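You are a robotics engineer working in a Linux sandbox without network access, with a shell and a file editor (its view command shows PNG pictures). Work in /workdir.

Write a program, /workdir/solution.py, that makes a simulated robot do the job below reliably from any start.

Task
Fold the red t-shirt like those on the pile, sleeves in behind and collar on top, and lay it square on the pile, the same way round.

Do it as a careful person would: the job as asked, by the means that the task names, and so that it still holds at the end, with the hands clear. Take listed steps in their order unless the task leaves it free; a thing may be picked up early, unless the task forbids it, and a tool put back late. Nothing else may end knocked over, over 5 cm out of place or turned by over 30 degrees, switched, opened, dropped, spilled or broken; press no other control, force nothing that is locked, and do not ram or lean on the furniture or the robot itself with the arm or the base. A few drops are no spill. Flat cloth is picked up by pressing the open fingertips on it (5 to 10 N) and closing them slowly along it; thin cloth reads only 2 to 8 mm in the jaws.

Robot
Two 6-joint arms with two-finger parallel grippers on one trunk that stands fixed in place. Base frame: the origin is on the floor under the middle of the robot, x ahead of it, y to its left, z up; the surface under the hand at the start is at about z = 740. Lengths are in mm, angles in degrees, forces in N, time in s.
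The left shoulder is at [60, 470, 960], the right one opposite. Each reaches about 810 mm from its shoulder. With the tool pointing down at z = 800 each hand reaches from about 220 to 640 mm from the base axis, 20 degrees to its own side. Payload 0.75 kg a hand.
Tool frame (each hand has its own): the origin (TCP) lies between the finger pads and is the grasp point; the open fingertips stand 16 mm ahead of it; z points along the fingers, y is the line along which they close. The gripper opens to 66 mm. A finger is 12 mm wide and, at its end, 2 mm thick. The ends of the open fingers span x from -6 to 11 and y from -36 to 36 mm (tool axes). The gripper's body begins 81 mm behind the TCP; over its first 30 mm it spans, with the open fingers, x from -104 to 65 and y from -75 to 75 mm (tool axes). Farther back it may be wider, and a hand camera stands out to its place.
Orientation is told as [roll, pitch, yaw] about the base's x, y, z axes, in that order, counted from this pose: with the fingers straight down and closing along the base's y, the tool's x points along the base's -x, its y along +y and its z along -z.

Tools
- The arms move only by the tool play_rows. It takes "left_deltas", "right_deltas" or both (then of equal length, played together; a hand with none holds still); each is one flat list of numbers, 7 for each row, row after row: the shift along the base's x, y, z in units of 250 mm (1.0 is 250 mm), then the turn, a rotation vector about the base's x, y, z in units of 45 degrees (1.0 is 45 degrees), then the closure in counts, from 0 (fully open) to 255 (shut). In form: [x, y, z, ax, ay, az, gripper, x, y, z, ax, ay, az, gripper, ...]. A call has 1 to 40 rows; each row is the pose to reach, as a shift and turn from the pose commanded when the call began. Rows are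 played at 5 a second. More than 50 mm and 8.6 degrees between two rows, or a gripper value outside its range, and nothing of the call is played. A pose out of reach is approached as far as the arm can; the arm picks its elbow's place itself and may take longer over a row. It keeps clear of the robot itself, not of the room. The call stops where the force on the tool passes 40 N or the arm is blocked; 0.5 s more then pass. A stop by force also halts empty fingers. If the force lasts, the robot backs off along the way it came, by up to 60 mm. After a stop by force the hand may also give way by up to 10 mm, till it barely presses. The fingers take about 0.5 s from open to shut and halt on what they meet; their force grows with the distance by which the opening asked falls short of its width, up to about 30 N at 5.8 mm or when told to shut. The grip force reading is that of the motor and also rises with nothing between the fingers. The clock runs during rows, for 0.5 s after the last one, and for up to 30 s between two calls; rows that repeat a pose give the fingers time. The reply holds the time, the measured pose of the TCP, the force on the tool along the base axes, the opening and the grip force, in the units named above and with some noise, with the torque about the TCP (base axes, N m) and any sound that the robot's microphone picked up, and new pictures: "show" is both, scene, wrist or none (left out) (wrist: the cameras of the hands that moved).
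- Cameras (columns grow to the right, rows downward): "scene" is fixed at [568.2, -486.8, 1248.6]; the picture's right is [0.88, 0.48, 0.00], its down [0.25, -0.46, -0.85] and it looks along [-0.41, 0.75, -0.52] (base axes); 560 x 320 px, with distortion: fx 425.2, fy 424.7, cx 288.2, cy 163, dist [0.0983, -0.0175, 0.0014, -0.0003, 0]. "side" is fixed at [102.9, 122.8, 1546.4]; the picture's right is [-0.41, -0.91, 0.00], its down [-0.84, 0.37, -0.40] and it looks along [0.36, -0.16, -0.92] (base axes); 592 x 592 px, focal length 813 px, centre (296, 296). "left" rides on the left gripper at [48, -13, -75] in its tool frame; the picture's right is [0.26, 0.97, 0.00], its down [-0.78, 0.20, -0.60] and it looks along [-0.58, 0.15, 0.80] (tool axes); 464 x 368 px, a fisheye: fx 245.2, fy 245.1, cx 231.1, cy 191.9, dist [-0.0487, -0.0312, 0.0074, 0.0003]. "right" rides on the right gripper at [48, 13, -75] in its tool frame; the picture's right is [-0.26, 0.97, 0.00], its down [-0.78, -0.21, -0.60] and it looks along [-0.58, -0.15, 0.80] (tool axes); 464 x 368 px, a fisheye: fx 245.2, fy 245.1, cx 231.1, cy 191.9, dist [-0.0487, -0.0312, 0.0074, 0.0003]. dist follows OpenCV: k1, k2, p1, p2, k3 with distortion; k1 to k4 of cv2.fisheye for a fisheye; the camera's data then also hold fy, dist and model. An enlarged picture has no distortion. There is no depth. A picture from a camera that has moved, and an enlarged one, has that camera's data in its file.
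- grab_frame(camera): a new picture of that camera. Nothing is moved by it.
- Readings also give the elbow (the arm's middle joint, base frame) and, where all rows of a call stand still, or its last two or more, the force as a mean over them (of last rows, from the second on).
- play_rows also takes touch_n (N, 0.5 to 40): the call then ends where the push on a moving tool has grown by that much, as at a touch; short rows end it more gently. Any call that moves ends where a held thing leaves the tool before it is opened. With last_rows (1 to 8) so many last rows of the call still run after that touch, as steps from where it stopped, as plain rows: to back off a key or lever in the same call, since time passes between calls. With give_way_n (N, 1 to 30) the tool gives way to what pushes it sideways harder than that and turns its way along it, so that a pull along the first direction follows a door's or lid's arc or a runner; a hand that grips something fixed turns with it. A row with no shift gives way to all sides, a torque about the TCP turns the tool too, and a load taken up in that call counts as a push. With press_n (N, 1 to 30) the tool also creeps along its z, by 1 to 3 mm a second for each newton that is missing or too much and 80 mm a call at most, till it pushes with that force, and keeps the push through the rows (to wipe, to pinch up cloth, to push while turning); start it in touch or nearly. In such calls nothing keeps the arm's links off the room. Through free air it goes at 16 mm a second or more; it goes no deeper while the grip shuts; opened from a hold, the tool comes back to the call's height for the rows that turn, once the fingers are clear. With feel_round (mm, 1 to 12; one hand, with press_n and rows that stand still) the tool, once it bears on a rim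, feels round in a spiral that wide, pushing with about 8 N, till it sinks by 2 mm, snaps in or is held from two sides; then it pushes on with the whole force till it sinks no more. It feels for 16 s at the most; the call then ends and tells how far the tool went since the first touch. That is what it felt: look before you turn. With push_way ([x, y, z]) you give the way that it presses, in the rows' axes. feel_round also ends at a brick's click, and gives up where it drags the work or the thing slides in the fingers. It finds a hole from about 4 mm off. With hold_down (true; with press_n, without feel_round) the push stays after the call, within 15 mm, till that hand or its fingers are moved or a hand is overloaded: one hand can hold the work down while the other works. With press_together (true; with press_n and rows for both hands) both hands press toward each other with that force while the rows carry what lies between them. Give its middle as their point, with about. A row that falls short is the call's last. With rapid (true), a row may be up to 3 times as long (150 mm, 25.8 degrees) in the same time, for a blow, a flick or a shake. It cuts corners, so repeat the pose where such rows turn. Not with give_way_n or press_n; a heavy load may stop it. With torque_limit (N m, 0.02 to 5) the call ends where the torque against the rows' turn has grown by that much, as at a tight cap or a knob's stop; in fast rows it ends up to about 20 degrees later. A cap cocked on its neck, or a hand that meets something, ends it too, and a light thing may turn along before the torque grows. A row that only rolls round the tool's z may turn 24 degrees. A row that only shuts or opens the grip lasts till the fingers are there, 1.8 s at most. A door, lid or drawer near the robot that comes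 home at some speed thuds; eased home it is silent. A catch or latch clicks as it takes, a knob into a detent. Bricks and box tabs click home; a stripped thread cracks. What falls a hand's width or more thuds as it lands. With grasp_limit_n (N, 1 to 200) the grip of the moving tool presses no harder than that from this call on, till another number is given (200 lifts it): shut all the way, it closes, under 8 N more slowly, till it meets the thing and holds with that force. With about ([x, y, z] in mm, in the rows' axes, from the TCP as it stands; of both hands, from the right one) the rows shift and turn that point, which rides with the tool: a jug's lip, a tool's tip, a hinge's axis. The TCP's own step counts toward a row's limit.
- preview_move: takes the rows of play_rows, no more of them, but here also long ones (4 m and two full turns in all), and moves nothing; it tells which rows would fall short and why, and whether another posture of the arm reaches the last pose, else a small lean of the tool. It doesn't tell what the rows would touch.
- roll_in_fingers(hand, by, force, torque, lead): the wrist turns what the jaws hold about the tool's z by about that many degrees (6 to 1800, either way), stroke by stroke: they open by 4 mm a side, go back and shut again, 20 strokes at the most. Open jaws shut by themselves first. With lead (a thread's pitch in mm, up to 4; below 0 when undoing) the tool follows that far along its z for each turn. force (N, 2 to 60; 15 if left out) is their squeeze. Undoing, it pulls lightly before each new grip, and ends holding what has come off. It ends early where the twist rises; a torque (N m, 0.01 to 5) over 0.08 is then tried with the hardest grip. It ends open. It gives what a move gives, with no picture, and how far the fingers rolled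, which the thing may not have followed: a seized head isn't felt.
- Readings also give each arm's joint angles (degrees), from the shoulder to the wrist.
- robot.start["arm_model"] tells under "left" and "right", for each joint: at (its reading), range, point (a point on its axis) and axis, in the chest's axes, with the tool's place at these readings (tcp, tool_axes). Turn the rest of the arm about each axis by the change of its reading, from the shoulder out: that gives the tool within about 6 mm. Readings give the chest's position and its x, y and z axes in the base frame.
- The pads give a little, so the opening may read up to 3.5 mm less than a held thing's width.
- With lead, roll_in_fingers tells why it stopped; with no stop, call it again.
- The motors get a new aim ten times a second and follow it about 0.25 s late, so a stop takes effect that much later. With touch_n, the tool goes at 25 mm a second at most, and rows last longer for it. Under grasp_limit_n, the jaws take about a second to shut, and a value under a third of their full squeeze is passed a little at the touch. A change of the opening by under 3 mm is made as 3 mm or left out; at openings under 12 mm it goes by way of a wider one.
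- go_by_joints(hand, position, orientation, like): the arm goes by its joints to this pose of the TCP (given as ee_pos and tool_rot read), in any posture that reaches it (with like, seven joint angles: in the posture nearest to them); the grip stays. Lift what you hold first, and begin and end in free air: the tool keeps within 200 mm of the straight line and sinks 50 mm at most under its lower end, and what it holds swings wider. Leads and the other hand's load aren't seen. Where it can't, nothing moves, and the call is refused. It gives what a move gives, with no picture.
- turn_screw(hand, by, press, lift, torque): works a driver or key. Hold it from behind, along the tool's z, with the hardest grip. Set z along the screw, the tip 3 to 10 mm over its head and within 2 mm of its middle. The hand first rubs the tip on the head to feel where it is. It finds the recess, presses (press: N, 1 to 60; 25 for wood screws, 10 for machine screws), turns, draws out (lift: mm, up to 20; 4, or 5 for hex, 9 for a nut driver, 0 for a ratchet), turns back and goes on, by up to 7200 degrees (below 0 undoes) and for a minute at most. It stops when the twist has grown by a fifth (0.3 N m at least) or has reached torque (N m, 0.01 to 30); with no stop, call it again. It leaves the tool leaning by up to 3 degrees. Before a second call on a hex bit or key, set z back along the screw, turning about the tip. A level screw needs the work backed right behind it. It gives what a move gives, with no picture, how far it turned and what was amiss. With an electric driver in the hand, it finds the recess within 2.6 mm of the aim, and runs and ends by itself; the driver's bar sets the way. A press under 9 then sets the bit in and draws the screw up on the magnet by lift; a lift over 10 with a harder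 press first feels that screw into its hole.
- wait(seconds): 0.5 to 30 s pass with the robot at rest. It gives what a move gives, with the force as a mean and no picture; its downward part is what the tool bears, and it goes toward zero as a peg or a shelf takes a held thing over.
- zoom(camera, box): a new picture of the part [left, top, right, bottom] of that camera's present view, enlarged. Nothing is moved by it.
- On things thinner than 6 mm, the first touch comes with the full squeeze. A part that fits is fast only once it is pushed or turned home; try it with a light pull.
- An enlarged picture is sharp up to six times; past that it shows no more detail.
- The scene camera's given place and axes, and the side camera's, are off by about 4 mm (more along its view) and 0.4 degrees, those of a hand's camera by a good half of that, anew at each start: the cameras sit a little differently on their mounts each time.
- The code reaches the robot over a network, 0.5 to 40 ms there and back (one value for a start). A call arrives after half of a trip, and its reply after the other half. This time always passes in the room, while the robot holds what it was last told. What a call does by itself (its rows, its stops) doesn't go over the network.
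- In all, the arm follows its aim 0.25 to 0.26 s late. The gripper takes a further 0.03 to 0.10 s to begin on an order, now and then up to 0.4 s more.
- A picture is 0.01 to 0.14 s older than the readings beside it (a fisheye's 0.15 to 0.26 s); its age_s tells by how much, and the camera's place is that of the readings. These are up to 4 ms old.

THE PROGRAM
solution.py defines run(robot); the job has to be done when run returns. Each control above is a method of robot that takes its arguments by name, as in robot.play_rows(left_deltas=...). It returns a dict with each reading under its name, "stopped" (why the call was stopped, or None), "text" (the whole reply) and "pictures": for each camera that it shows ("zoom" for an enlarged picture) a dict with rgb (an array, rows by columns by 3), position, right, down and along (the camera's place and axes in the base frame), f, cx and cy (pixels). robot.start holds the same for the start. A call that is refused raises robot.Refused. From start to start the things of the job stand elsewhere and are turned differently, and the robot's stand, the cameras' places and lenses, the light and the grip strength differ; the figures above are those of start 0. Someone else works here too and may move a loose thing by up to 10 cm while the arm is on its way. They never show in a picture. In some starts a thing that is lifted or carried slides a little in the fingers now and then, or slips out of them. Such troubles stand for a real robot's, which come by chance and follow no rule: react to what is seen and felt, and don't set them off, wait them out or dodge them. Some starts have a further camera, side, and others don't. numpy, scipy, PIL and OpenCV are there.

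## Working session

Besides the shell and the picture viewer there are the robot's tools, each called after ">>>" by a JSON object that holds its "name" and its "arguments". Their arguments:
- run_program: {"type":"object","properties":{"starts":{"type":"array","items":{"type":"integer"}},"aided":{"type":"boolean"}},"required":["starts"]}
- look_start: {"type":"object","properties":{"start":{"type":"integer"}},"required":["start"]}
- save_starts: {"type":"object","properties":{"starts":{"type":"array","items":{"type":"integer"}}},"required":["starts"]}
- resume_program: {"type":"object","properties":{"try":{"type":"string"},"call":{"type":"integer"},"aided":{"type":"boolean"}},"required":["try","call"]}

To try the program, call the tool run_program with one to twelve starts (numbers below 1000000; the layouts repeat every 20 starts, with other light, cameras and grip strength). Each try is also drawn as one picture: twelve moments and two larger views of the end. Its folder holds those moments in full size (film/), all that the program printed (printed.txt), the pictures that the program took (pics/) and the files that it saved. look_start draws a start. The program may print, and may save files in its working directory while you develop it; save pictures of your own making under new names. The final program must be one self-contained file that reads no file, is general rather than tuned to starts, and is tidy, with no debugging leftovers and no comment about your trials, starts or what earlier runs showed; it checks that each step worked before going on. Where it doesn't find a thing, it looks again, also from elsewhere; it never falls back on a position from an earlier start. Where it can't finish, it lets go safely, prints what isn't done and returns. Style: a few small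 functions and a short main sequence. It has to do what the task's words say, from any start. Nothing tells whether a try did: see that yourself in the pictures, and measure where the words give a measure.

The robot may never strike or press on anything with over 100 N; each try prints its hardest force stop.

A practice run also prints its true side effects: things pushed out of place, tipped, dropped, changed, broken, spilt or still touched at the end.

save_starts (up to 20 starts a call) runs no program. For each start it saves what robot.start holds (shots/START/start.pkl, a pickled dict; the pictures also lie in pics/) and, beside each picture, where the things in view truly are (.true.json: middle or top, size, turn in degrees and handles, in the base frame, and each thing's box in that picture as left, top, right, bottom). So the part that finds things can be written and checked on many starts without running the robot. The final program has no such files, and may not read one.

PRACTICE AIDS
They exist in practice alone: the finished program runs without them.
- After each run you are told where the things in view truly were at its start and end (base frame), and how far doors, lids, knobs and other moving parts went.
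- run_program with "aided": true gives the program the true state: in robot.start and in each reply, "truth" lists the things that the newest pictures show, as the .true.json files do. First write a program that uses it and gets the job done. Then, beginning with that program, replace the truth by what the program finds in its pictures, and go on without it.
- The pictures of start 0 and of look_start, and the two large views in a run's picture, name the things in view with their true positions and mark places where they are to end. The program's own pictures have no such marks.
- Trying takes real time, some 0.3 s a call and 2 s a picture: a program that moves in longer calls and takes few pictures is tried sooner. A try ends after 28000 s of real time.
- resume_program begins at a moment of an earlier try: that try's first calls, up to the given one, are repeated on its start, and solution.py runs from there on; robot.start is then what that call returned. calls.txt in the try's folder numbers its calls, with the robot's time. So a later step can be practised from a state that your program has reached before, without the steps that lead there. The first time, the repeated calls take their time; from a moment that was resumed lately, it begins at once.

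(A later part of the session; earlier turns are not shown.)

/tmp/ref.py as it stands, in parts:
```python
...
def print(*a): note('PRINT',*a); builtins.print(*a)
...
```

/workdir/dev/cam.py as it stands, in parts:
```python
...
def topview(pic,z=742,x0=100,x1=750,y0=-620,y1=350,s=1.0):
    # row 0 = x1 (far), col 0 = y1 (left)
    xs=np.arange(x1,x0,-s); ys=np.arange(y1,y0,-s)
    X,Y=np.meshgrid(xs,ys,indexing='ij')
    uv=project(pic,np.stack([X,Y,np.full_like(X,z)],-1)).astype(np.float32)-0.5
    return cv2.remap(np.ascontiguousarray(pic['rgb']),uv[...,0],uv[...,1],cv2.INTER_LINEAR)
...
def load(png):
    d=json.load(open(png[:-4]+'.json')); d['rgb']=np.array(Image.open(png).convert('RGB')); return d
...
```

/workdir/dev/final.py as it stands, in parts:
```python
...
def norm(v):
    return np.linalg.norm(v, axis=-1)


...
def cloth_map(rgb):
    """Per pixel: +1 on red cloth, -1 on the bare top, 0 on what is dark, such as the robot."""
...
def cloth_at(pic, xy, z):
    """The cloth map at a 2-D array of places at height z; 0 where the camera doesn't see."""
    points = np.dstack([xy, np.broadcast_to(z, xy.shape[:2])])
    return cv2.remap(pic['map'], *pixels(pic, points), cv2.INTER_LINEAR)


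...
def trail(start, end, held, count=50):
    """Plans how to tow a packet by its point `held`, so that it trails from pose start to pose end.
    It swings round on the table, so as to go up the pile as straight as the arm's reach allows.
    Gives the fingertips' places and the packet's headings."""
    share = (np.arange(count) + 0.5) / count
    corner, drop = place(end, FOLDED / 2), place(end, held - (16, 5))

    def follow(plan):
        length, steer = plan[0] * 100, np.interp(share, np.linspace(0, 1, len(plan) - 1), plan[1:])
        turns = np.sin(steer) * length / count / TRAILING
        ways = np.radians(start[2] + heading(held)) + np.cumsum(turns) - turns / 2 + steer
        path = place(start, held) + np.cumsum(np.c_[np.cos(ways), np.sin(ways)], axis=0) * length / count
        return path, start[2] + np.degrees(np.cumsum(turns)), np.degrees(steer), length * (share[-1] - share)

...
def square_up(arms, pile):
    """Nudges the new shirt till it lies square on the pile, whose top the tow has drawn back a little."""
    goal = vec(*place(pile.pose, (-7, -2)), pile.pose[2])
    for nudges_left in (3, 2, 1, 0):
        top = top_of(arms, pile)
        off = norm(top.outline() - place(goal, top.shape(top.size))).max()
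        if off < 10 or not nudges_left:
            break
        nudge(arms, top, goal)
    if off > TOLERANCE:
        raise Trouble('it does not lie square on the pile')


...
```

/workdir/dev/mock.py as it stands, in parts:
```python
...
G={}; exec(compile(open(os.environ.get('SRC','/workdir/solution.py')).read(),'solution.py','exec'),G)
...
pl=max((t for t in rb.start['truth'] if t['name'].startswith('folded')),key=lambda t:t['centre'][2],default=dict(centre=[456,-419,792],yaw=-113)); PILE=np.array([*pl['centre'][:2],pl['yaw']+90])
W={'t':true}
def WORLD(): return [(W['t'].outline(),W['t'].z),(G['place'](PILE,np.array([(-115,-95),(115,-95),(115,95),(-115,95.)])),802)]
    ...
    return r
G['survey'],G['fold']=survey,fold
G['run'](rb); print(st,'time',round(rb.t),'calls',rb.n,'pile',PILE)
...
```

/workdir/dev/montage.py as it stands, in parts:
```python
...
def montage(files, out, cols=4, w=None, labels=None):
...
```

View /workdir/dev/m1.png

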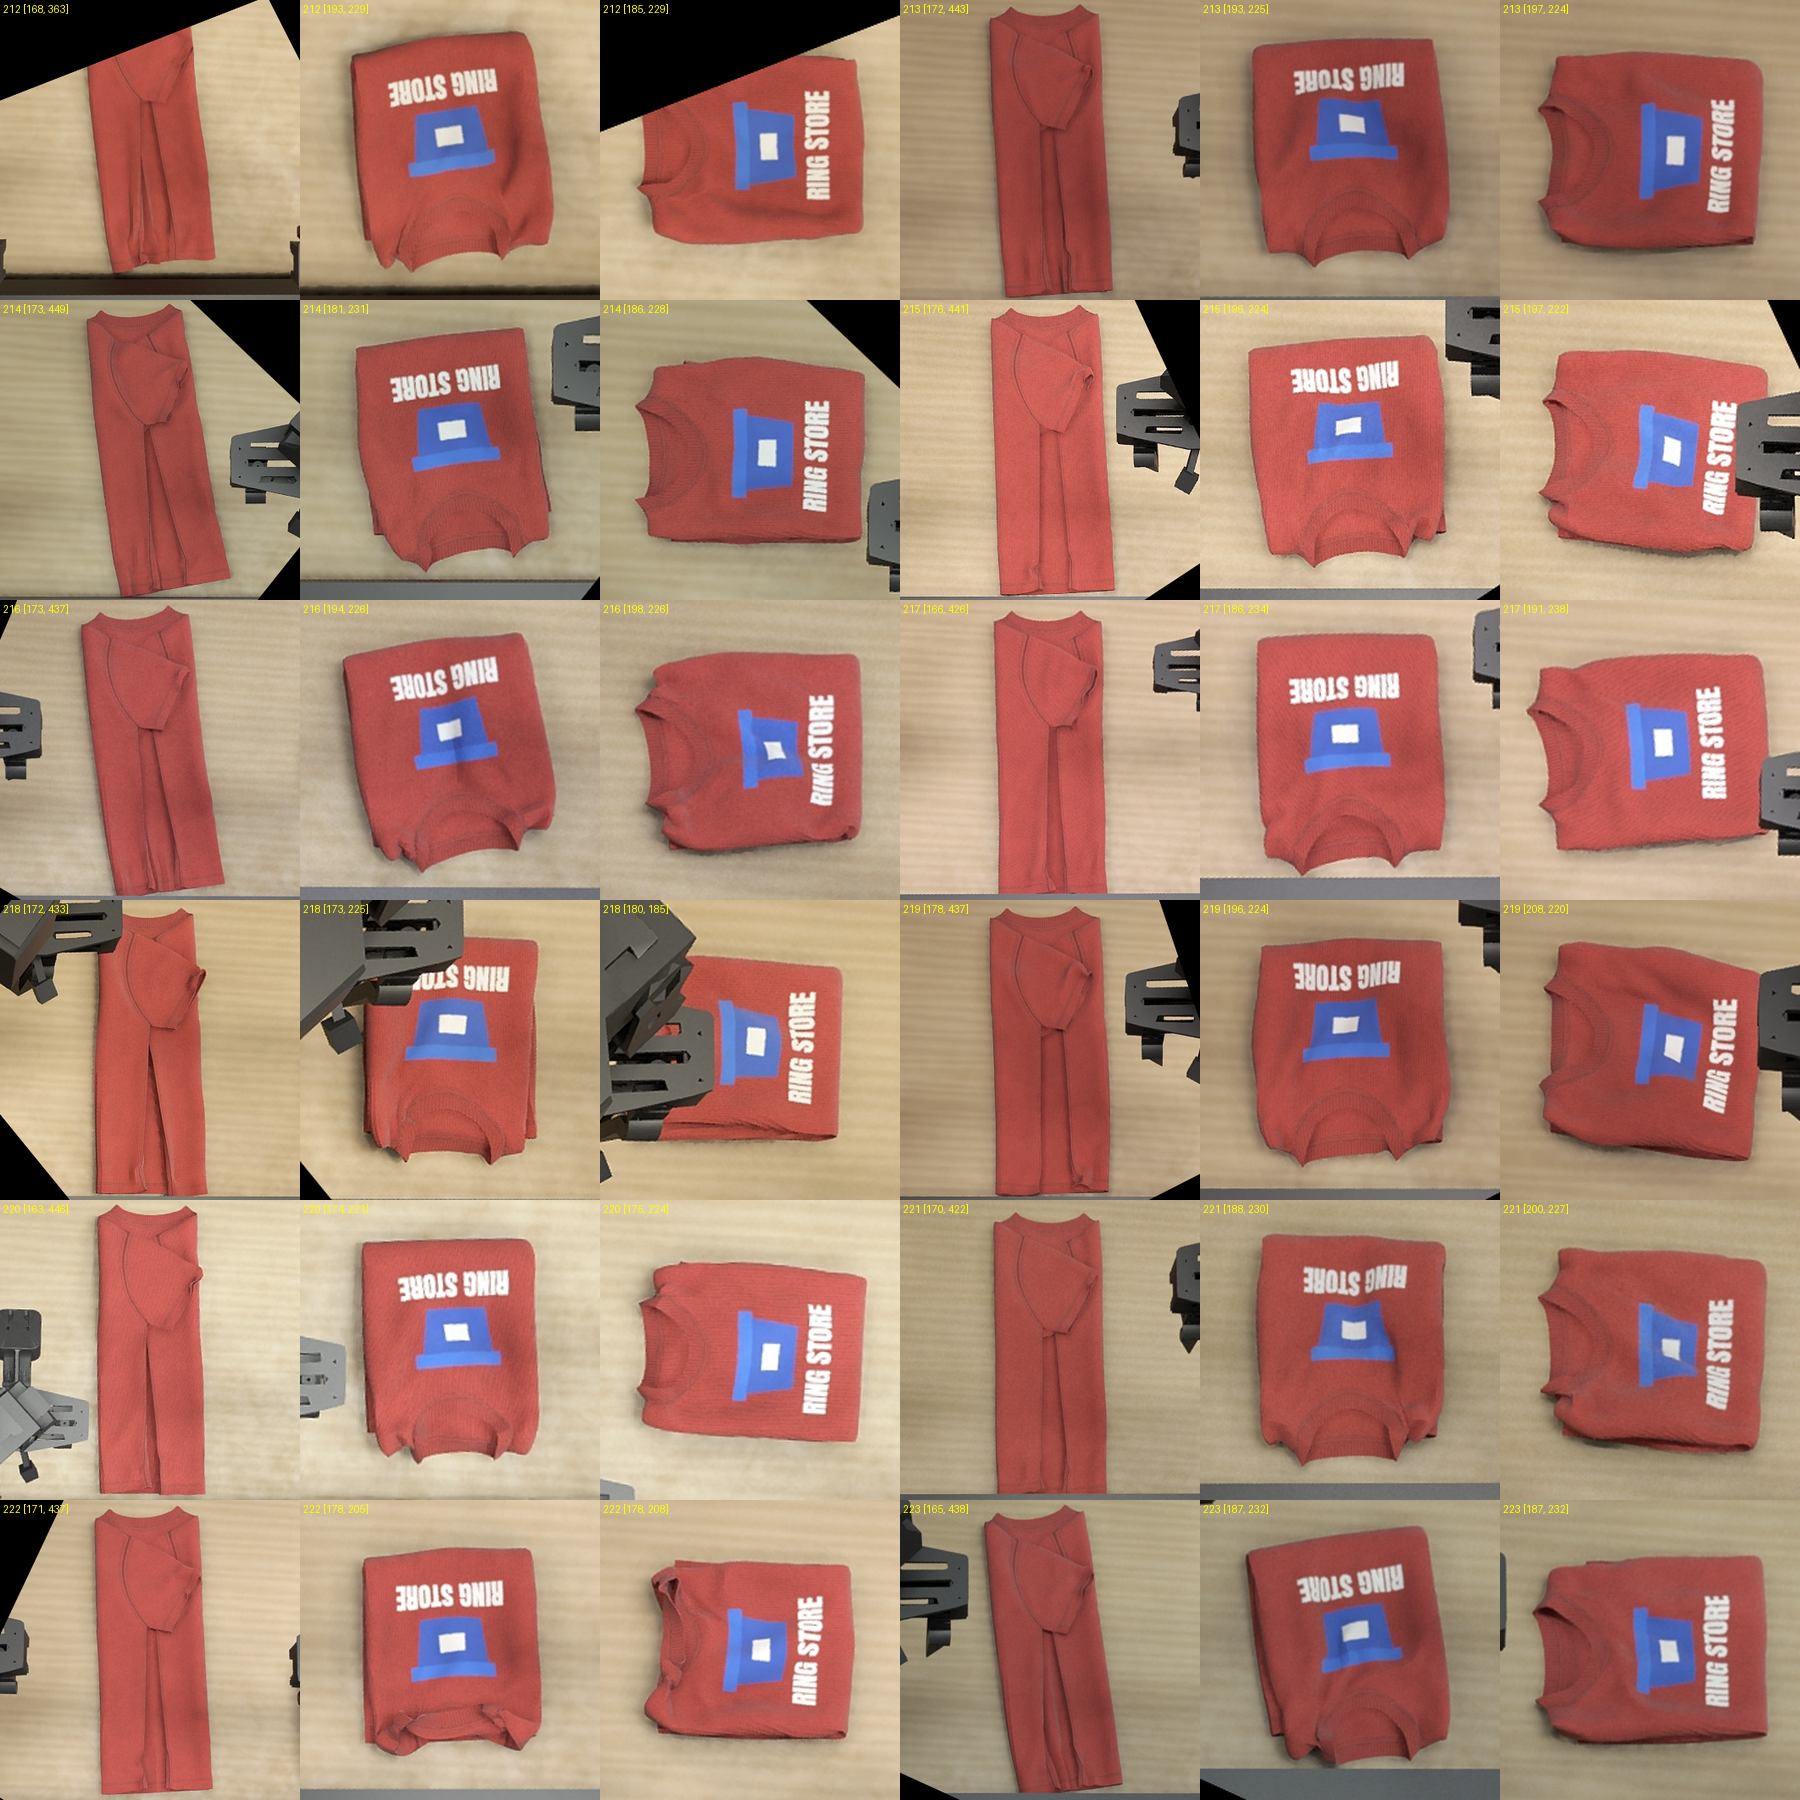

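```bash
cd /workdir/dev; ls ../runs | sed 's/_start.*//' | uniq -c | tr '\n' ';'; for r in 015 016 017 018 019 020 021 022 023; do echo; echo $r $(grep -h "^VAR=" -A3 $(ls -d ../runs/${r}_* | head -1)/solution.py | cut -c1-260); grep -c "drift" $(ls -d ../runs/${r}_* | head -1)/solution.py; python3 wd.py $(cd ../runs; ls -d ${r}_*) 2>/dev/null | sed 's/.*start//' | python3 -c "
import sys,ast,numpy as np
A=[(l.split()[0],ast.literal_eval(l[l.index('['):])) for l in sys.stdin]
print(' '.join(f'{s}:{a[0][0]}>{a[1][0]}>{a[2][0]}' for s,a in A)); D=np.array([[a[1][0]-a[0][0],a[2][0]-a[1][0]] for s,a in A]); print(np.median(D,0),D.std(0).round(1))"; done
```

```text
      1 002;      3 004;     12 005;     12 006;     12 007;     12 008;     12 009;     12 010;     12 011;     12 012;     12 013;     12 014;     12 016;     12 017;      1 018;     12 019;     12 020;     12 021;     12 022;     12 023;     12 024;
015

nan nan

016 VAR=[dict(t,**K[(i+j)%4]) for i in range(4) for j,t in enumerate((A,B,C))] def run(robot): P.update(BASE); P.update(VAR[variant(robot)]); note(VAR[variant(robot)]) arms,shirt=Arms(robot),Shirt()
0
10:196>231>228 12:179>203>198 15:180>197>197 17:178>202>206 30:183>210>214 32:172>204>213 35:188>188>192 50:186>197>202 52:184>205>207 55:184>204>141 57:197>222>226
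[24.  4.] [ 9.3 19.2]

017 VAR=[dict(S[i%6],**T[i%4],**({'noside':1} if i%3==0 else {})) for i in range(12)]
0
0:186>195>204 1:183>193>192 11:183>207>208 13:180>198>199 14:180>211>215 16:179>204>204
[21.  1.] [8.  3.3]

018
0

nan nan

019 VAR=[dict(S[i%3],**T[i%4]) for i in range(12)]
0
10:215>206>207 11:208>226>203 12:208>224>192 14:195>182>191 15:185>197>191 17:208>209>202 18:219>205>216 2:184>189>189 3:172>172>198 4:194>208>200 7:216>224>203 9:183>194>192
[ 6.5 -4. ] [10.7 15.3]

020 VAR=[dict(nlevel=(1,5,9)[i%3],**({'noside':1} if i%4==0 else {})) for i in range(12)]
8
14:182>198>200 18:186>200>208 22:186>194>202 23:170>202>202 24:179>193>197 27:170>189>191 28:177>198>202 29:189>213>217 30:174>201>203 31:180>195>195 32:180>198>210 37:178>192>196
[17.  4.] [6.3 3.4]

021 VAR=[dict(nlevel=(-3,-3,-10,-10)[i%4],straight=i%2,**({'noside':1} if i%3==0 else {})) for i in range(12)]
8
14:170>178>192 18:177>206>201 22:178>193>196 23:191>190>195 24:184>192>196 27:187>200>201 28:172>196>200 29:196>208>212 30:181>205>206 31:184>186>187 32:192>195>203 37:182>197>203
[12.5  4. ] [9.  4.4]

022 VAR=[dict(nforce=(4,7)[i%2],**({'noside':1} if i%3==0 else {})) for i in range(12)]
8
13:170>191>196 20:187>201>207 21:182>203>201 25:185>196>200 26:177>181>186 35:173>191>198 39:173>181>193 50:166>196>199 52:168>198>202 55:174>191>122 57:181>192>197 59:175>182>187
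[15.5  5. ] [ 8.1 20.6]

023 VAR=[dict(simple=int(i%3>0),nover=(9,6,6)[i%3],**({'noside':1} if i%4==1 else {})) for i in range(12)]
8
0:167>181>191 1:168>175>173 10:172>194>201 11:177>192>200 2:170>189>192 3:164>181>187 4:171>193>207 5:169>194>202 6:167>177>183 7:169>189>192 8:165>191>196 9:170>202>201
[19.5  6. ] [6.7 4.3]ls: cannot access '../runs/015_*': No such file or directory
grep: /solution.py: No such file or directory
ls: cannot access '../runs/015_*': No such file or directory
grep: /solution.py: No such file or directory
ls: cannot access '015_*': No such file or directory
numpy/_core/fromnumeric.py:3860: RuntimeWarning: Mean of empty slice.
  return _methods._mean(a, axis=axis, dtype=dtype,
numpy/_core/_methods.py:144: RuntimeWarning: invalid value encountered in scalar divide
  ret = ret.dtype.type(ret / rcount)
numpy/_core/_methods.py:222: RuntimeWarning: Degrees of freedom <= 0 for slice
  ret = _var(a, axis=axis, dtype=dtype, out=out, ddof=ddof,
numpy/_core/_methods.py:180: RuntimeWarning: invalid value encountered in divide
  arrmean = um.true_divide(arrmean, div, out=arrmean,
numpy/_core/_methods.py:214: RuntimeWarning: invalid value encountered in scalar divide
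  ret = ret.dtype.type(ret / rcount)
numpy/_core/fromnumeric.py:3860: RuntimeWarning: Mean of empty slice.
  return _methods._mean(a, axis=axis, dtype=dtype,
numpy/_core/_methods.py:144: RuntimeWarning: invalid value encountered in scalar divide
  ret = ret.dtype.type(ret / rcount)
numpy/_core/_methods.py:222: RuntimeWarning: Degrees of freedom <= 0 for slice
  ret = _var(a, axis=axis, dtype=dtype, out=out, ddof=ddof,
numpy/_core/_methods.py:180: RuntimeWarning: invalid value encountered in divide
  arrmean = um.true_divide(arrmean, div, out=arrmean,
numpy/_core/_methods.py:214: RuntimeWarning: invalid value encountered in scalar divide
  ret = ret.dtype.type(ret / rcount)
```

```bash
cd /workdir/dev; for r in 020 021 022 023; do python3 wd.py $(cd ../runs; ls -d ${r}_*) 2>/dev/null; done > widths.txt
cat > wr.py <<'EOF'
import re,ast,numpy as np
np.set_printoptions(precision=0,suppress=True,linewidth=250,sign=' ')
def rot(v,a): c,s=np.cos(np.radians(a)),np.sin(np.radians(a)); return np.asarray(v,float)@np.array([[c,s],[-s,c]])
g=lambda l,k: np.array(re.search(k+r'=\[([^\]]*)\]',l)[1].replace(',',' ').split(),float)
A=[]
for l in open('widths.txt'):
    d=l.split()[0]; w=ast.literal_eval(l[l.index('['):]); L=open(f'/workdir/runs/{d}/log.txt').read().split('\n')
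    j=[k for k,l in enumerate(L) if l.startswith('survey') and "'left'" in l and "'right'" in l][-1]
    k=[k for k,l in enumerate(L) if k>j and l.startswith('survey') and 'None [' in l][0]
    R=lambda i: ast.literal_eval([l for l in L[i:] if l.startswith('TRUE red')][0][9:])
    r=R(j); C=np.array(r['corners'])[:,:2]; C=C[np.argsort(C[:,0])]; o=C[:2].mean(0); a=np.degrees(np.arctan2(*(C[2:].mean(0)-o)[::-1]))
    S=rot(np.array(r['own_corners'])[2:,:2]-o,-a)
    r2=R(k); C2=np.array(r2['corners'])[:,:2]; S2=rot(np.array(r2['own_corners'])[2:,:2]-C2.mean(0),-a)
    M=[l for l in L[j:k] if l.startswith('  ') and 'aim=' in l]; F=[l for l in M if l.startswith('  fold')]
    tip=lambda l:g(l,'aim')[:3]+g(l,'lag'); sep=[np.linalg.norm((tip(F[i])-tip(F[i+1]))[:2]) for i in (0,2,4)]
    pg=[float(l.split()[2]) for l in L[j:k] if l.startswith('pinch')][-2:]
    v=np.r_[w[1][0]-w[0][0],w[1][0],w[0][0],S.ravel(),S2.ravel(),sep,np.linalg.norm(C[2]-C[3]),np.array(pg)*10,a]; A.append(v)
A=np.array(A); N='dW W strip Lx Ly Rx Ry L2x L2y R2x R2y sep0 sep1 sep2 Wtop gl gr ang'.split()
print(N)
for v in A[np.argsort(A[:,0])]: print(str(v).replace('.',''))
print({n:round(float(np.corrcoef(A[:,0],A[:,i])[0,1]),2) for i,n in enumerate(N)}); print({n:round(float(np.corrcoef(A[:,1],A[:,i])[0,1]),2) for i,n in enumerate(N)})
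EOF
python3 wr.py
```

```text
['dW', 'W', 'strip', 'Lx', 'Ly', 'Rx', 'Ry', 'L2x', 'L2y', 'R2x', 'R2y', 'sep0', 'sep1', 'sep2', 'Wtop', 'gl', 'gr', 'ang']
[ -1 190 191 320 -69 328  72  -9 -22  11  24 124 117 115 153  41  41  -0]
[  2 186 184 333 -69 337  44 -35  13  -9  -3 134 132 130 170  44  44   3]
[  3 195 192 328 -77 320  73 -10 -21  10   9 137 126 120 150  41  37   5]
[  4 181 177 330 -64 327  55   3 -24  16  39 124 119 122 150  40  34   2]
[  7 175 168 343 -82 323  56 -47 -61 -21  59 108 103 106 152  40  38   0]
[  7 182 175 325 -70 329  71 -26 -29 -11  30 127 115 115 153  36  43   3]
[  8 192 184 348 -55 333  57 -47 -24 -29  35 143 141 140 178  43  53   2]
[  8 194 186 333 -58 330  44 -38 -17 -18  32 135 136 137 161  37  35   2]
[  8 178 170 349 -54 316  68   4  -3 -17  62 110 109 109 140  45  48   1]
[  8 181 173 340 -59 331  44 -21 -10  11  50 127 113 116 155  38  38  -0]
[ 10 177 167 336 -84 332  57 -33  -9 -33  52 121 116 115 151  42  46   1]
[ 11 196 185 340 -61 328  42 -44  22   5 -12 134 129 131 162  42  42   4]
[ 11 192 181 345 -68 347  53 -19 -15  -1   4 151 145 143 179  41  37  -1]
[ 12 208 196 331 -41 338  38 -19  20  -8 -21 133 125 118 159  39  39   0]
[ 13 200 187 347 -62 330  71 -52  -8 -14  13 138 132 131 170  38  41   5]
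[ 14 200 186 341 -57 329  57 -15 -13  23  -5 152 147 150 173  35  46   2]
[ 14 193 179 340 -63 328  65 -30 -17  32 -21 140 141 140 164  50  47   3]
[ 14 192 178 336 -60 341  27 -19 -14  24 -16 141 141 142 169  44  40   1]
[ 14 201 187 341 -61 330  26 -34  -8  -7   7 134 134 135 164  41  41   2]
[ 14 181 167 342 -70 320  64 -43 -23 -10  52 125 123 125 158  41  37   2]
[ 15 193 178 340 -69 329  71 -23 -23  11   9 133 129 130 161  42  37   2]
[ 15 197 182 345 -66 342  25 -28 -19 -11  12 142 139 141 173  44  38  -1]
[ 15 192 177 335 -68 335  75 -39 -20 -15  21 126 121 121 152  41  46   4]
[ 15 195 180 342 -61 333  47 -37   1  -5  21 138 134 137 161  40  48   6]
[ 16 198 182 336 -64 322  71  -8 -29 -21  38 142 139 137 152  39  39   8]
[ 17 181 164 340 -75 316  70 -50 -42 -27  54 119 115 116 143  40  48   5]
[ 17 191 174 339 -69 339  67 -26 -14  -2   6 143 138 139 164  41  43   0]
[ 18 191 173 336 -66 331  71 -46 -25 -25  50 131 129 131 163  44  34   3]
[ 18 198 180 331 -77 320  72 -54 -10 -10  50 126 120 121 151   0  34   6]
[ 19 189 170 337 -66 334  50 -15 -10  -1   6 138 136 137 161  41  49   5]
[ 19 189 170 335 -70 346  59 -25 -36 -23  16 133 130 133 164  41  45   2]
[ 20 189 169 332 -73 328  69 -38 -39 -33  52 126 122 124 156  45  39   8]
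[ 21 191 170 342 -65 333  46 -47 -17 -30  29 130 129 131 163  38  43   5]
[ 21 198 177 333 -62 326  45 -32  -8 -25  37 138 137 138 162  18  28   7]
[ 21 203 182 337 -58 336  21 -42 -23 -14   6 142 141 142 170  36  39   4]
[ 22 193 171 349 -59 342  62 -23 -25   6   5 129 126 129 160  38  42   2]
[ 22 194 172 341 -72 341  43 -14 -27  -7  17 125 123 128 159  39  39   3]
[ 24 213 189 342 -38 342  61  -5 -17  43 -18 152 153 157 189  45  28   1]
[ 24 196 172 335 -77 324  68 -40 -22 -27  22 129 125 126 154  38  38   6]
[ 24 205 181 342 -57 330  71 -43 -18 -43  22 123 120 123 144  42  42  -0]
[ 25 194 169 349 -69 325  59 -52 -19 -32  42 113 109 111 152  38  45  -0]
[ 26 191 165 340 -77 335  72 -45 -44 -36  31 127 124 129 158  44  46   6]
[ 27 201 174 351 -58 338  67 -47 -12 -15   0 132 132 136 166  46  42   2]
[ 29 206 177 341 -73 343  29 -31  18 -21 -31 131 123 122 145  40  37   1]
[ 30 198 168 339 -66 319  46 -55   4 -18   8 135 130 134 153  41  39   3]
[ 30 196 166 351 -62 339  75 -45 -23   2   5 125 123 128 159  38  44   3]
[ 32 202 170 333 -67 334  62 -17 -18  22 -14 140 135 136 149   3  51   6]
[ 32 202 170 342 -65 315  48 -34  -2 -22  29 130 123 124 143  43  38   2]
{'dW': 1.0, 'W': 0.53, 'strip': -0.47, 'Lx': 0.39, 'Ly': 0.04, 'Rx': 0.13, 'Ry': -0.01, 'L2x': -0.33, 'L2y': 0.01, 'R2x': -0.2, 'R2y': -0.23, 'sep0': 0.07, 'sep1': 0.13, 'sep2': 0.23, 'Wtop': -0.1, 'gl': -0.21, 'gr': -0.01, 'ang': 0.23}
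{'dW': 0.53, 'W': 1.0, 'strip': 0.5, 'Lx': 0.1, 'Ly': 0.51, 'Rx': 0.27, 'Ry': -0.22, 'L2x': -0.05, 'L2y': 0.4, 'R2x': 0.16, 'R2y': -0.65, 'sep0': 0.56, 'sep1': 0.55, 'sep2': 0.53, 'Wtop': 0.29, 'gl': -0.19, 'gr': -0.25, 'ang': 0.08}
```

```bash
cd /workdir/dev; cat > ac.py <<'EOF'
import sys,glob,cv2,numpy as np
from cam import load,topview; from montage import montage
import final as F
ims=[];L=[]
def blob(p,z):
    g=np.dstack(np.meshgrid(np.arange(260,-260,-2.),np.arange(700,170,-2.)))[...,::-1]; p['position']=np.array(p['position']); p['map']=F.cloth_map(p['rgb'])
    m=F.cloth_at(p,g,z)>0; n,lab,stats,_=cv2.connectedComponentsWithStats(np.uint8(m)); return np.float32(g[lab==1+np.argmax(stats[1:,4])])
for run in sys.argv[1:]:
  for d in sorted(glob.glob(f'/workdir/runs/{run}_*')):
    for f in sorted(glob.glob(d+'/pics/*_side.png'))[4:]:
        p=load(f); r=cv2.minAreaRect(blob(p,750)); c=r[0]
        if max(r[1])<300: ims.append(topview(p,z=750,x0=c[0]-135,x1=c[0]+135,y0=c[1]-135,y1=c[1]+135,s=1.3)); L.append(run+d.split('start')[-1].rjust(4)); break
montage(ims,'/workdir/dev/m1.png',9,190,L)
EOF
python3 ac.py 020 021 023
```

```text
(no output)
```

View /workdir/dev/m1.png

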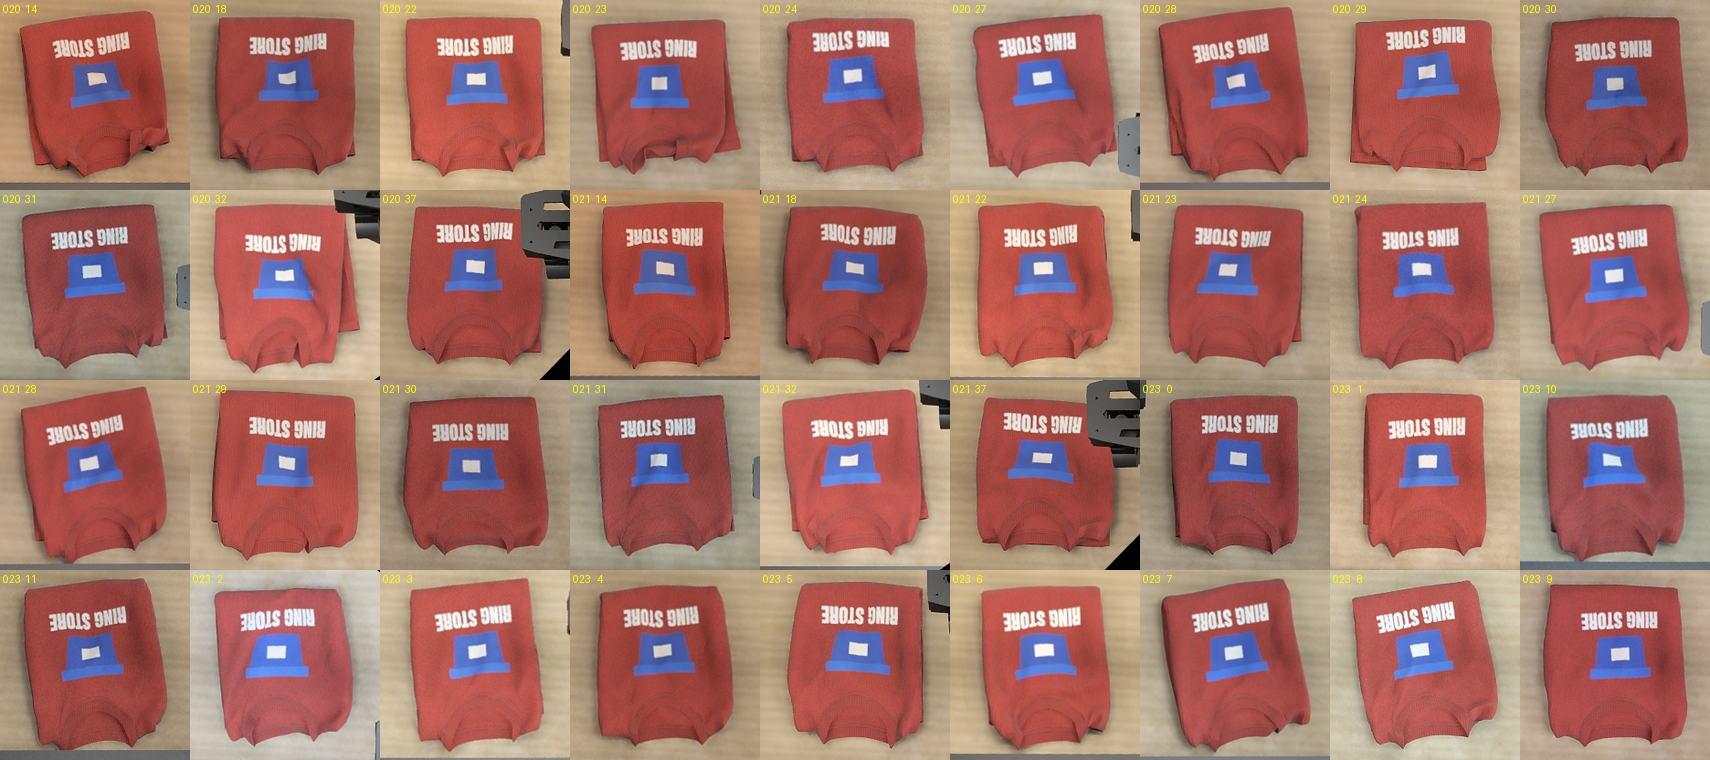

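```bash
cd /workdir/dev; sed -i 's/held - (16, 5))/held - (13, 5))/; s/place(pile.pose, (-7, -2))/place(pile.pose, (-3, -2))/' final.py
python3 - <<'EOF'
s=open('mock.py').read()
if 'environ.get(\'PILE' not in s:
    s=s.replace("W={'t':true}","PILE=np.array(eval(os.environ['PILE']),float) if os.environ.get('PILE') else PILE\nW={'t':true}")
    s=s.replace("G['survey'],G['fold']=survey,fold","""_t=G['trail']
def trail(a,b,held):
    r=_t(a,b,held); p=np.array(r[0]); print('  tow end miss',G['turned'](p[-1,:2]-G['place'](b,held),-b[2]).round(),round(r[1][-1]-b[2],1),'len',round(np.linalg.norm(np.diff(p[:,:2],axis=0),axis=1).sum()),'x',p[:,0].min().round(),p[:,0].max().round(),'y',p[:,1].min().round(),p[:,1].max().round()); return r
G['survey'],G['fold'],G['trail']=survey,fold,trail""")
    open('mock.py','w').write(s)
EOF
for p in 300,-350,-30 300,-350,30 300,-470,-30 300,-470,30 470,-350,-30 470,-350,30 470,-470,-30 470,-470,30 400,-420,0 340,-480,-20; do echo $p; done | xargs -P2 -I{} sh -c 'PILE={} SRC=/workdir/dev/final.py python3 mock.py 1 2>&1 | tr "\n" " " | cut -c1-420; echo'
```

```text
  tow end miss [-14.  -5.] -3.8 len 426 x 251.0 512.0 y -444.0 -123.0 The shirt is folded and lies on the pile. 1 time 119 calls 90 pile [ 300. -350.   30.] 

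  tow end miss [-13.  -5.] -2.4 len 906 x 191.0 743.0 y -387.0 -120.0 The shirt is folded and lies on the pile. 1 time 121 calls 90 pile [ 300. -350.  -30.] 

  tow end miss [-13.  -5.] -2.4 len 989 x 191.0 761.0 y -496.0 -126.0 The shirt is folded and lies on the pile. 1 time 121 calls 90 pile [ 300. -470.  -30.] 

  tow end miss [-13.  -5.] -3.8 len 520 x 250.0 516.0 y -567.0 -127.0 The shirt is folded and lies on the pile. 1 time 119 calls 90 pile [ 300. -470.   30.] 

  tow end miss [-15.  -7.] -0.8 len 623 x 421.0 656.0 y -447.0 -37.0 The shirt is folded and lies on the pile. 1 time 119 calls 90 pile [ 470. -350.   30.] 

  tow end miss [-21. -15.] -3.8 len 951 x 352.0 782.0 y -436.0 -65.0 The shirt is folded and lies on the pile. 1 time 122 calls 90 pile [ 470. -350.  -30.] 

  tow end miss [-17.  -9.] 1.6 len 938 x 357.0 781.0 y -506.0 -98.0 The shirt is folded and lies on the pile. 1 time 122 calls 90 pile [ 470. -470.  -30.] 

  tow end miss [-14.  -5.] -1.5 len 587 x 422.0 638.0 y -566.0 -117.0 The shirt is folded and lies on the pile. 1 time 119 calls 90 pile [ 470. -470.   30.] 

  tow end miss [-14.  -5.] -1.0 len 754 x 309.0 718.0 y -480.0 -107.0 The shirt is folded and lies on the pile. 1 time 119 calls 90 pile [ 400. -420.    0.] 

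  tow end miss [-13.  -5.] -2.1 len 919 x 235.0 755.0 y -509.0 -124.0 The shirt is folded and lies on the pile. 1 time 120 calls 90 pile [ 340. -480.  -20.] 
```

```bash
cd /workdir; cp dev/final.py solution.py
```

```text
(no output)
```

>>> {"name": "run_program", "arguments": {"starts": [1004,2005,3006,4007,5008,6009,7010,8011,9012,10013,11014,12017]}}

```text
start 1004: the program ran to its end; ended at 145 s after 98 calls; force stops 0; side effects: none; picture: runs/025_start1004/film.png
truly, at the start (base frame, mm): red t-shirt middle [421.0, 0.0, 742.0], its own corners (two of the hem, then the upper outer ends) [[190.0, -167.0, 742.0], [190.0, 166.0, 742.0], [536.0, 252.0, 743.0], [536.0, -252.0, 743.0]], the middle of its top edge [624.0, 0.0, 742.0], 100% lying open; folded red t-shirt middle [390.0, -422.0, 792.0], turned -117.0 degrees; folded red t-shirt middle [395.0, -415.0, 771.0], turned -116.0 degrees; folded red t-shirt middle [387.0, -419.0, 750.0], turned -119.0 degrees
truly, at the end (base frame, mm): red t-shirt middle [380.0, -424.0, 816.0], its own corners (two of the hem, then the upper outer ends) [[471.0, -446.0, 814.0], [445.0, -482.0, 812.0], [415.0, -387.0, 819.0], [387.0, -476.0, 818.0]], the middle of its top edge [478.0, -472.0, 804.0], 27% lying open; folded red t-shirt middle [382.0, -422.0, 792.0], turned -119.0 degrees; folded red t-shirt middle [394.0, -416.0, 771.0], turned -116.0 degrees; folded red t-shirt middle [387.0, -419.0, 750.0], turned -119.0 degrees
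The shirt is folded and lies on the pile.

start 2005: the program ran to its end; ended at 131 s after 92 calls; force stops 0; side effects: none; picture: runs/025_start2005/film.png
truly, at the start (base frame, mm): red t-shirt middle [421.0, 0.0, 742.0], its own corners (two of the hem, then the upper outer ends) [[189.0, -167.0, 742.0], [190.0, 166.0, 742.0], [536.0, 252.0, 743.0], [536.0, -253.0, 743.0]], the middle of its top edge [624.0, 0.0, 742.0], 100% lying open; folded red t-shirt middle [390.0, -401.0, 792.0], turned -98.0 degrees; folded red t-shirt middle [396.0, -402.0, 771.0], turned -97.0 degrees; folded red t-shirt middle [389.0, -409.0, 750.0], turned -99.0 degrees
truly, at the end (base frame, mm): red t-shirt middle [381.0, -403.0, 815.0], its own corners (two of the hem, then the upper outer ends) [[471.0, -392.0, 812.0], [463.0, -426.0, 817.0], [442.0, -380.0, 815.0], [413.0, -445.0, 817.0]], the middle of its top edge [487.0, -419.0, 804.0], 27% lying open; folded red t-shirt middle [380.0, -406.0, 792.0], turned -100.0 degrees; folded red t-shirt middle [395.0, -402.0, 771.0], turned -97.0 degrees; folded red t-shirt middle [389.0, -409.0, 750.0], turned -99.0 degrees
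The shirt is folded and lies on the pile.

start 3006: the program ran to its end; ended at 150 s after 105 calls; force stops 0; side effects: none; picture: runs/025_start3006/film.png
truly, at the start (base frame, mm): red t-shirt middle [421.0, 0.0, 742.0], its own corners (two of the hem, then the upper outer ends) [[190.0, -167.0, 742.0], [190.0, 166.0, 742.0], [536.0, 252.0, 743.0], [536.0, -252.0, 743.0]], the middle of its top edge [624.0, 0.0, 742.0], 100% lying open; folded red t-shirt middle [348.0, -373.0, 792.0], turned -96.0 degrees; folded red t-shirt middle [353.0, -372.0, 771.0], turned -95.0 degrees; folded red t-shirt middle [347.0, -380.0, 750.0], turned -97.0 degrees
truly, at the end (base frame, mm): red t-shirt middle [337.0, -373.0, 815.0], its own corners (two of the hem, then the upper outer ends) [[422.0, -364.0, 813.0], [413.0, -394.0, 819.0], [397.0, -346.0, 816.0], [376.0, -428.0, 816.0]], the middle of its top edge [447.0, -381.0, 803.0], 26% lying open; folded red t-shirt middle [333.0, -378.0, 792.0], turned -99.0 degrees; folded red t-shirt middle [353.0, -373.0, 771.0], turned -95.0 degrees; folded red t-shirt middle [347.0, -380.0, 750.0], turned -97.0 degrees
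The shirt is folded and lies on the pile.

start 4007: the program ran to its end; ended at 153 s after 101 calls; force stops 0; side effects: none; picture: runs/025_start4007/film.png
truly, at the start (base frame, mm): red t-shirt middle [421.0, 0.0, 742.0], its own corners (two of the hem, then the upper outer ends) [[189.0, -167.0, 742.0], [190.0, 166.0, 742.0], [536.0, 252.0, 743.0], [536.0, -253.0, 743.0]], the middle of its top edge [624.0, 0.0, 742.0], 100% lying open; folded red t-shirt middle [404.0, -438.0, 792.0], turned -108.0 degrees; folded red t-shirt middle [409.0, -438.0, 771.0], turned -106.0 degrees; folded red t-shirt middle [402.0, -440.0, 750.0], turned -109.0 degrees
truly, at the end (base frame, mm): red t-shirt middle [391.0, -434.0, 814.0], its own corners (two of the hem, then the upper outer ends) [[489.0, -424.0, 813.0], [475.0, -482.0, 810.0], [454.0, -440.0, 811.0], [389.0, -436.0, 811.0]], the middle of its top edge [490.0, -476.0, 805.0], 29% lying open; folded red t-shirt middle [398.0, -442.0, 792.0], turned -109.0 degrees; folded red t-shirt middle [409.0, -438.0, 771.0], turned -106.0 degrees; folded red t-shirt middle [402.0, -440.0, 750.0], turned -109.0 degrees
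The shirt is folded and lies on the pile.

start 5008: the program ran to its end; ended at 135 s after 93 calls; force stops 0; side effects: none; picture: runs/025_start5008/film.png
truly, at the start (base frame, mm): red t-shirt middle [421.0, 0.0, 742.0], its own corners (two of the hem, then the upper outer ends) [[189.0, -167.0, 742.0], [190.0, 166.0, 742.0], [536.0, 252.0, 743.0], [536.0, -253.0, 743.0]], the middle of its top edge [624.0, 0.0, 742.0], 100% lying open; folded red t-shirt middle [355.0, -356.0, 792.0], turned -98.0 degrees; folded red t-shirt middle [361.0, -358.0, 771.0], turned -97.0 degrees; folded red t-shirt middle [354.0, -365.0, 750.0], turned -100.0 degrees
truly, at the end (base frame, mm): red t-shirt middle [338.0, -360.0, 815.0], its own corners (two of the hem, then the upper outer ends) [[422.0, -347.0, 812.0], [413.0, -378.0, 814.0], [394.0, -342.0, 813.0], [369.0, -410.0, 817.0]], the middle of its top edge [451.0, -377.0, 804.0], 28% lying open; folded red t-shirt middle [344.0, -362.0, 792.0], turned -100.0 degrees; folded red t-shirt middle [360.0, -358.0, 771.0], turned -97.0 degrees; folded red t-shirt middle [354.0, -365.0, 750.0], turned -100.0 degrees
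The shirt is folded and lies on the pile.

start 6009: the program ran to its end; ended at 138 s after 91 calls; force stops 0; side effects: none; picture: runs/025_start6009/film.png
truly, at the start (base frame, mm): red t-shirt middle [421.0, 0.0, 742.0], its own corners (two of the hem, then the upper outer ends) [[189.0, -167.0, 742.0], [190.0, 166.0, 742.0], [536.0, 252.0, 743.0], [536.0, -253.0, 743.0]], the middle of its top edge [624.0, 0.0, 742.0], 100% lying open; folded red t-shirt middle [342.0, -442.0, 792.0], turned -74.0 degrees; folded red t-shirt middle [347.0, -434.0, 771.0], turned -73.0 degrees; folded red t-shirt middle [344.0, -439.0, 750.0], turned -76.0 degrees
truly, at the end (base frame, mm): red t-shirt middle [330.0, -450.0, 814.0], its own corners (two of the hem, then the upper outer ends) [[415.0, -410.0, 811.0], [417.0, -454.0, 811.0], [344.0, -433.0, 814.0], [329.0, -429.0, 816.0]], the middle of its top edge [434.0, -417.0, 806.0], 31% lying open; folded red t-shirt middle [337.0, -449.0, 792.0], turned -76.0 degrees; folded red t-shirt middle [347.0, -434.0, 771.0], turned -73.0 degrees; folded red t-shirt middle [344.0, -439.0, 750.0], turned -76.0 degrees
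The shirt is folded but not stacked as it should be: its size is not that of the others.

start 7010: the program ran to its end; ended at 150 s after 109 calls; force stops 0; side effects: none; picture: runs/025_start7010/film.png
truly, at the start (base frame, mm): red t-shirt middle [421.0, 0.0, 742.0], its own corners (two of the hem, then the upper outer ends) [[189.0, -167.0, 742.0], [190.0, 166.0, 742.0], [536.0, 252.0, 743.0], [536.0, -253.0, 743.0]], the middle of its top edge [624.0, 0.0, 742.0], 100% lying open; folded red t-shirt middle [383.0, -409.0, 792.0], turned -120.0 degrees; folded red t-shirt middle [388.0, -403.0, 771.0], turned -118.0 degrees; folded red t-shirt middle [380.0, -406.0, 750.0], turned -121.0 degrees
truly, at the end (base frame, mm): red t-shirt middle [380.0, -409.0, 815.0], its own corners (two of the hem, then the upper outer ends) [[466.0, -445.0, 812.0], [448.0, -468.0, 813.0], [419.0, -425.0, 815.0], [413.0, -401.0, 812.0]], the middle of its top edge [468.0, -462.0, 805.0], 27% lying open; folded red t-shirt middle [372.0, -409.0, 792.0], turned -123.0 degrees; folded red t-shirt middle [388.0, -403.0, 771.0], turned -119.0 degrees; folded red t-shirt middle [380.0, -406.0, 750.0], turned -121.0 degrees
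The shirt is folded and lies on the pile.

start 8011: the program ran to its end; ended at 153 s after 103 calls; force stops 0; side effects: none; picture: runs/025_start8011/film.png
truly, at the start (base frame, mm): red t-shirt middle [421.0, 0.0, 742.0], its own corners (two of the hem, then the upper outer ends) [[189.0, -167.0, 742.0], [190.0, 166.0, 742.0], [536.0, 252.0, 743.0], [536.0, -253.0, 743.0]], the middle of its top edge [624.0, 0.0, 742.0], 100% lying open; folded red t-shirt middle [404.0, -440.0, 792.0], turned -63.0 degrees; folded red t-shirt middle [406.0, -437.0, 771.0], turned -62.0 degrees; folded red t-shirt middle [405.0, -446.0, 750.0], turned -64.0 degrees
truly, at the end (base frame, mm): red t-shirt middle [396.0, -442.0, 814.0], its own corners (two of the hem, then the upper outer ends) [[464.0, -373.0, 810.0], [476.0, -419.0, 812.0], [407.0, -378.0, 811.0], [442.0, -467.0, 818.0]], the middle of its top edge [499.0, -400.0, 799.0], 28% lying open; folded red t-shirt middle [395.0, -455.0, 792.0], turned -65.0 degrees; folded red t-shirt middle [406.0, -438.0, 771.0], turned -62.0 degrees; folded red t-shirt middle [405.0, -446.0, 750.0], turned -64.0 degrees
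The shirt is folded and lies on the pile.

start 9012: the program ran to its end; ended at 159 s after 113 calls; force stops 0; side effects: none; picture: runs/025_start9012/film.png
truly, at the start (base frame, mm): red t-shirt middle [421.0, 0.0, 742.0], its own corners (two of the hem, then the upper outer ends) [[190.0, -167.0, 742.0], [190.0, 166.0, 742.0], [536.0, 252.0, 743.0], [536.0, -252.0, 743.0]], the middle of its top edge [624.0, 0.0, 742.0], 100% lying open; folded red t-shirt middle [456.0, -419.0, 792.0], turned -113.0 degrees; folded red t-shirt middle [461.0, -415.0, 771.0], turned -112.0 degrees; folded red t-shirt middle [453.0, -417.0, 750.0], turned -115.0 degrees
truly, at the end (base frame, mm): red t-shirt middle [447.0, -419.0, 814.0], its own corners (two of the hem, then the upper outer ends) [[546.0, -433.0, 812.0], [487.0, -491.0, 810.0], [501.0, -414.0, 818.0], [482.0, -463.0, 815.0]], the middle of its top edge [547.0, -460.0, 801.0], 29% lying open; folded red t-shirt middle [435.0, -422.0, 792.0], turned -118.0 degrees; folded red t-shirt middle [461.0, -415.0, 771.0], turned -112.0 degrees; folded red t-shirt middle [453.0, -417.0, 750.0], turned -115.0 degrees
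The shirt is folded but not stacked as it should be: its size is not that of the others.

start 10013: the program ran to its end; ended at 143 s after 95 calls; force stops 0; side effects: none; picture: runs/025_start10013/film.png
truly, at the start (base frame, mm): red t-shirt middle [421.0, 0.0, 742.0], its own corners (two of the hem, then the upper outer ends) [[189.0, -167.0, 742.0], [190.0, 166.0, 742.0], [536.0, 252.0, 743.0], [536.0, -253.0, 743.0]], the middle of its top edge [624.0, 0.0, 742.0], 100% lying open; folded red t-shirt middle [386.0, -448.0, 792.0], turned -65.0 degrees; folded red t-shirt middle [389.0, -445.0, 771.0], turned -64.0 degrees; folded red t-shirt middle [387.0, -453.0, 750.0], turned -66.0 degrees
truly, at the end (base frame, mm): red t-shirt middle [375.0, -454.0, 814.0], its own corners (two of the hem, then the upper outer ends) [[455.0, -390.0, 811.0], [471.0, -437.0, 813.0], [380.0, -390.0, 814.0], [415.0, -495.0, 815.0]], the middle of its top edge [476.0, -412.0, 804.0], 26% lying open; folded red t-shirt middle [379.0, -458.0, 792.0], turned -67.0 degrees; folded red t-shirt middle [389.0, -446.0, 771.0], turned -64.0 degrees; folded red t-shirt middle [387.0, -453.0, 750.0], turned -66.0 degrees
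The shirt is folded and lies on the pile.

start 11014: the program ran to its end; ended at 4 s after 7 calls; force stops 0; side effects: none; picture: runs/025_start11014/film.png
truly, at the start (base frame, mm): red t-shirt middle [421.0, 0.0, 742.0], its own corners (two of the hem, then the upper outer ends) [[189.0, -167.0, 742.0], [190.0, 166.0, 742.0], [536.0, 252.0, 743.0], [536.0, -253.0, 743.0]], the middle of its top edge [624.0, 0.0, 742.0], 100% lying open; folded red t-shirt middle [442.0, -400.0, 792.0], turned -114.0 degrees; folded red t-shirt middle [447.0, -396.0, 771.0], turned -113.0 degrees; folded red t-shirt middle [439.0, -397.0, 750.0], turned -115.0 degrees
truly, at the end (base frame, mm): red t-shirt middle [421.0, 0.0, 742.0], its own corners (two of the hem, then the upper outer ends) [[189.0, -167.0, 742.0], [190.0, 166.0, 742.0], [536.0, 252.0, 743.0], [536.0, -253.0, 743.0]], the middle of its top edge [624.0, 0.0, 742.0], 100% lying open; folded red t-shirt middle [442.0, -400.0, 792.0], turned -114.0 degrees; folded red t-shirt middle [447.0, -396.0, 771.0], turned -113.0 degrees; folded red t-shirt middle [439.0, -397.0, 750.0], turned -115.0 degrees
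The shirt is not folded and not on the pile: row 1 steps farther than a row can; nothing moved.

start 12017: the program ran to its end; ended at 138 s after 94 calls; force stops 0; side effects: none; picture: runs/025_start12017/film.png
truly, at the start (base frame, mm): red t-shirt middle [421.0, 0.0, 742.0], its own corners (two of the hem, then the upper outer ends) [[189.0, -167.0, 742.0], [190.0, 166.0, 742.0], [536.0, 252.0, 743.0], [536.0, -253.0, 743.0]], the middle of its top edge [624.0, 0.0, 742.0], 100% lying open; folded red t-shirt middle [462.0, -462.0, 792.0], turned -107.0 degrees; folded red t-shirt middle [467.0, -461.0, 771.0], turned -106.0 degrees; folded red t-shirt middle [460.0, -464.0, 750.0], turned -109.0 degrees
truly, at the end (base frame, mm): red t-shirt middle [450.0, -456.0, 816.0], its own corners (two of the hem, then the upper outer ends) [[549.0, -460.0, 814.0], [521.0, -500.0, 812.0], [496.0, -463.0, 808.0], [489.0, -431.0, 813.0]], the middle of its top edge [551.0, -494.0, 804.0], 27% lying open; folded red t-shirt middle [452.0, -465.0, 792.0], turned -109.0 degrees; folded red t-shirt middle [467.0, -462.0, 771.0], turned -106.0 degrees; folded red t-shirt middle [460.0, -464.0, 750.0], turned -109.0 degrees
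The shirt is folded and lies on the pile.
```

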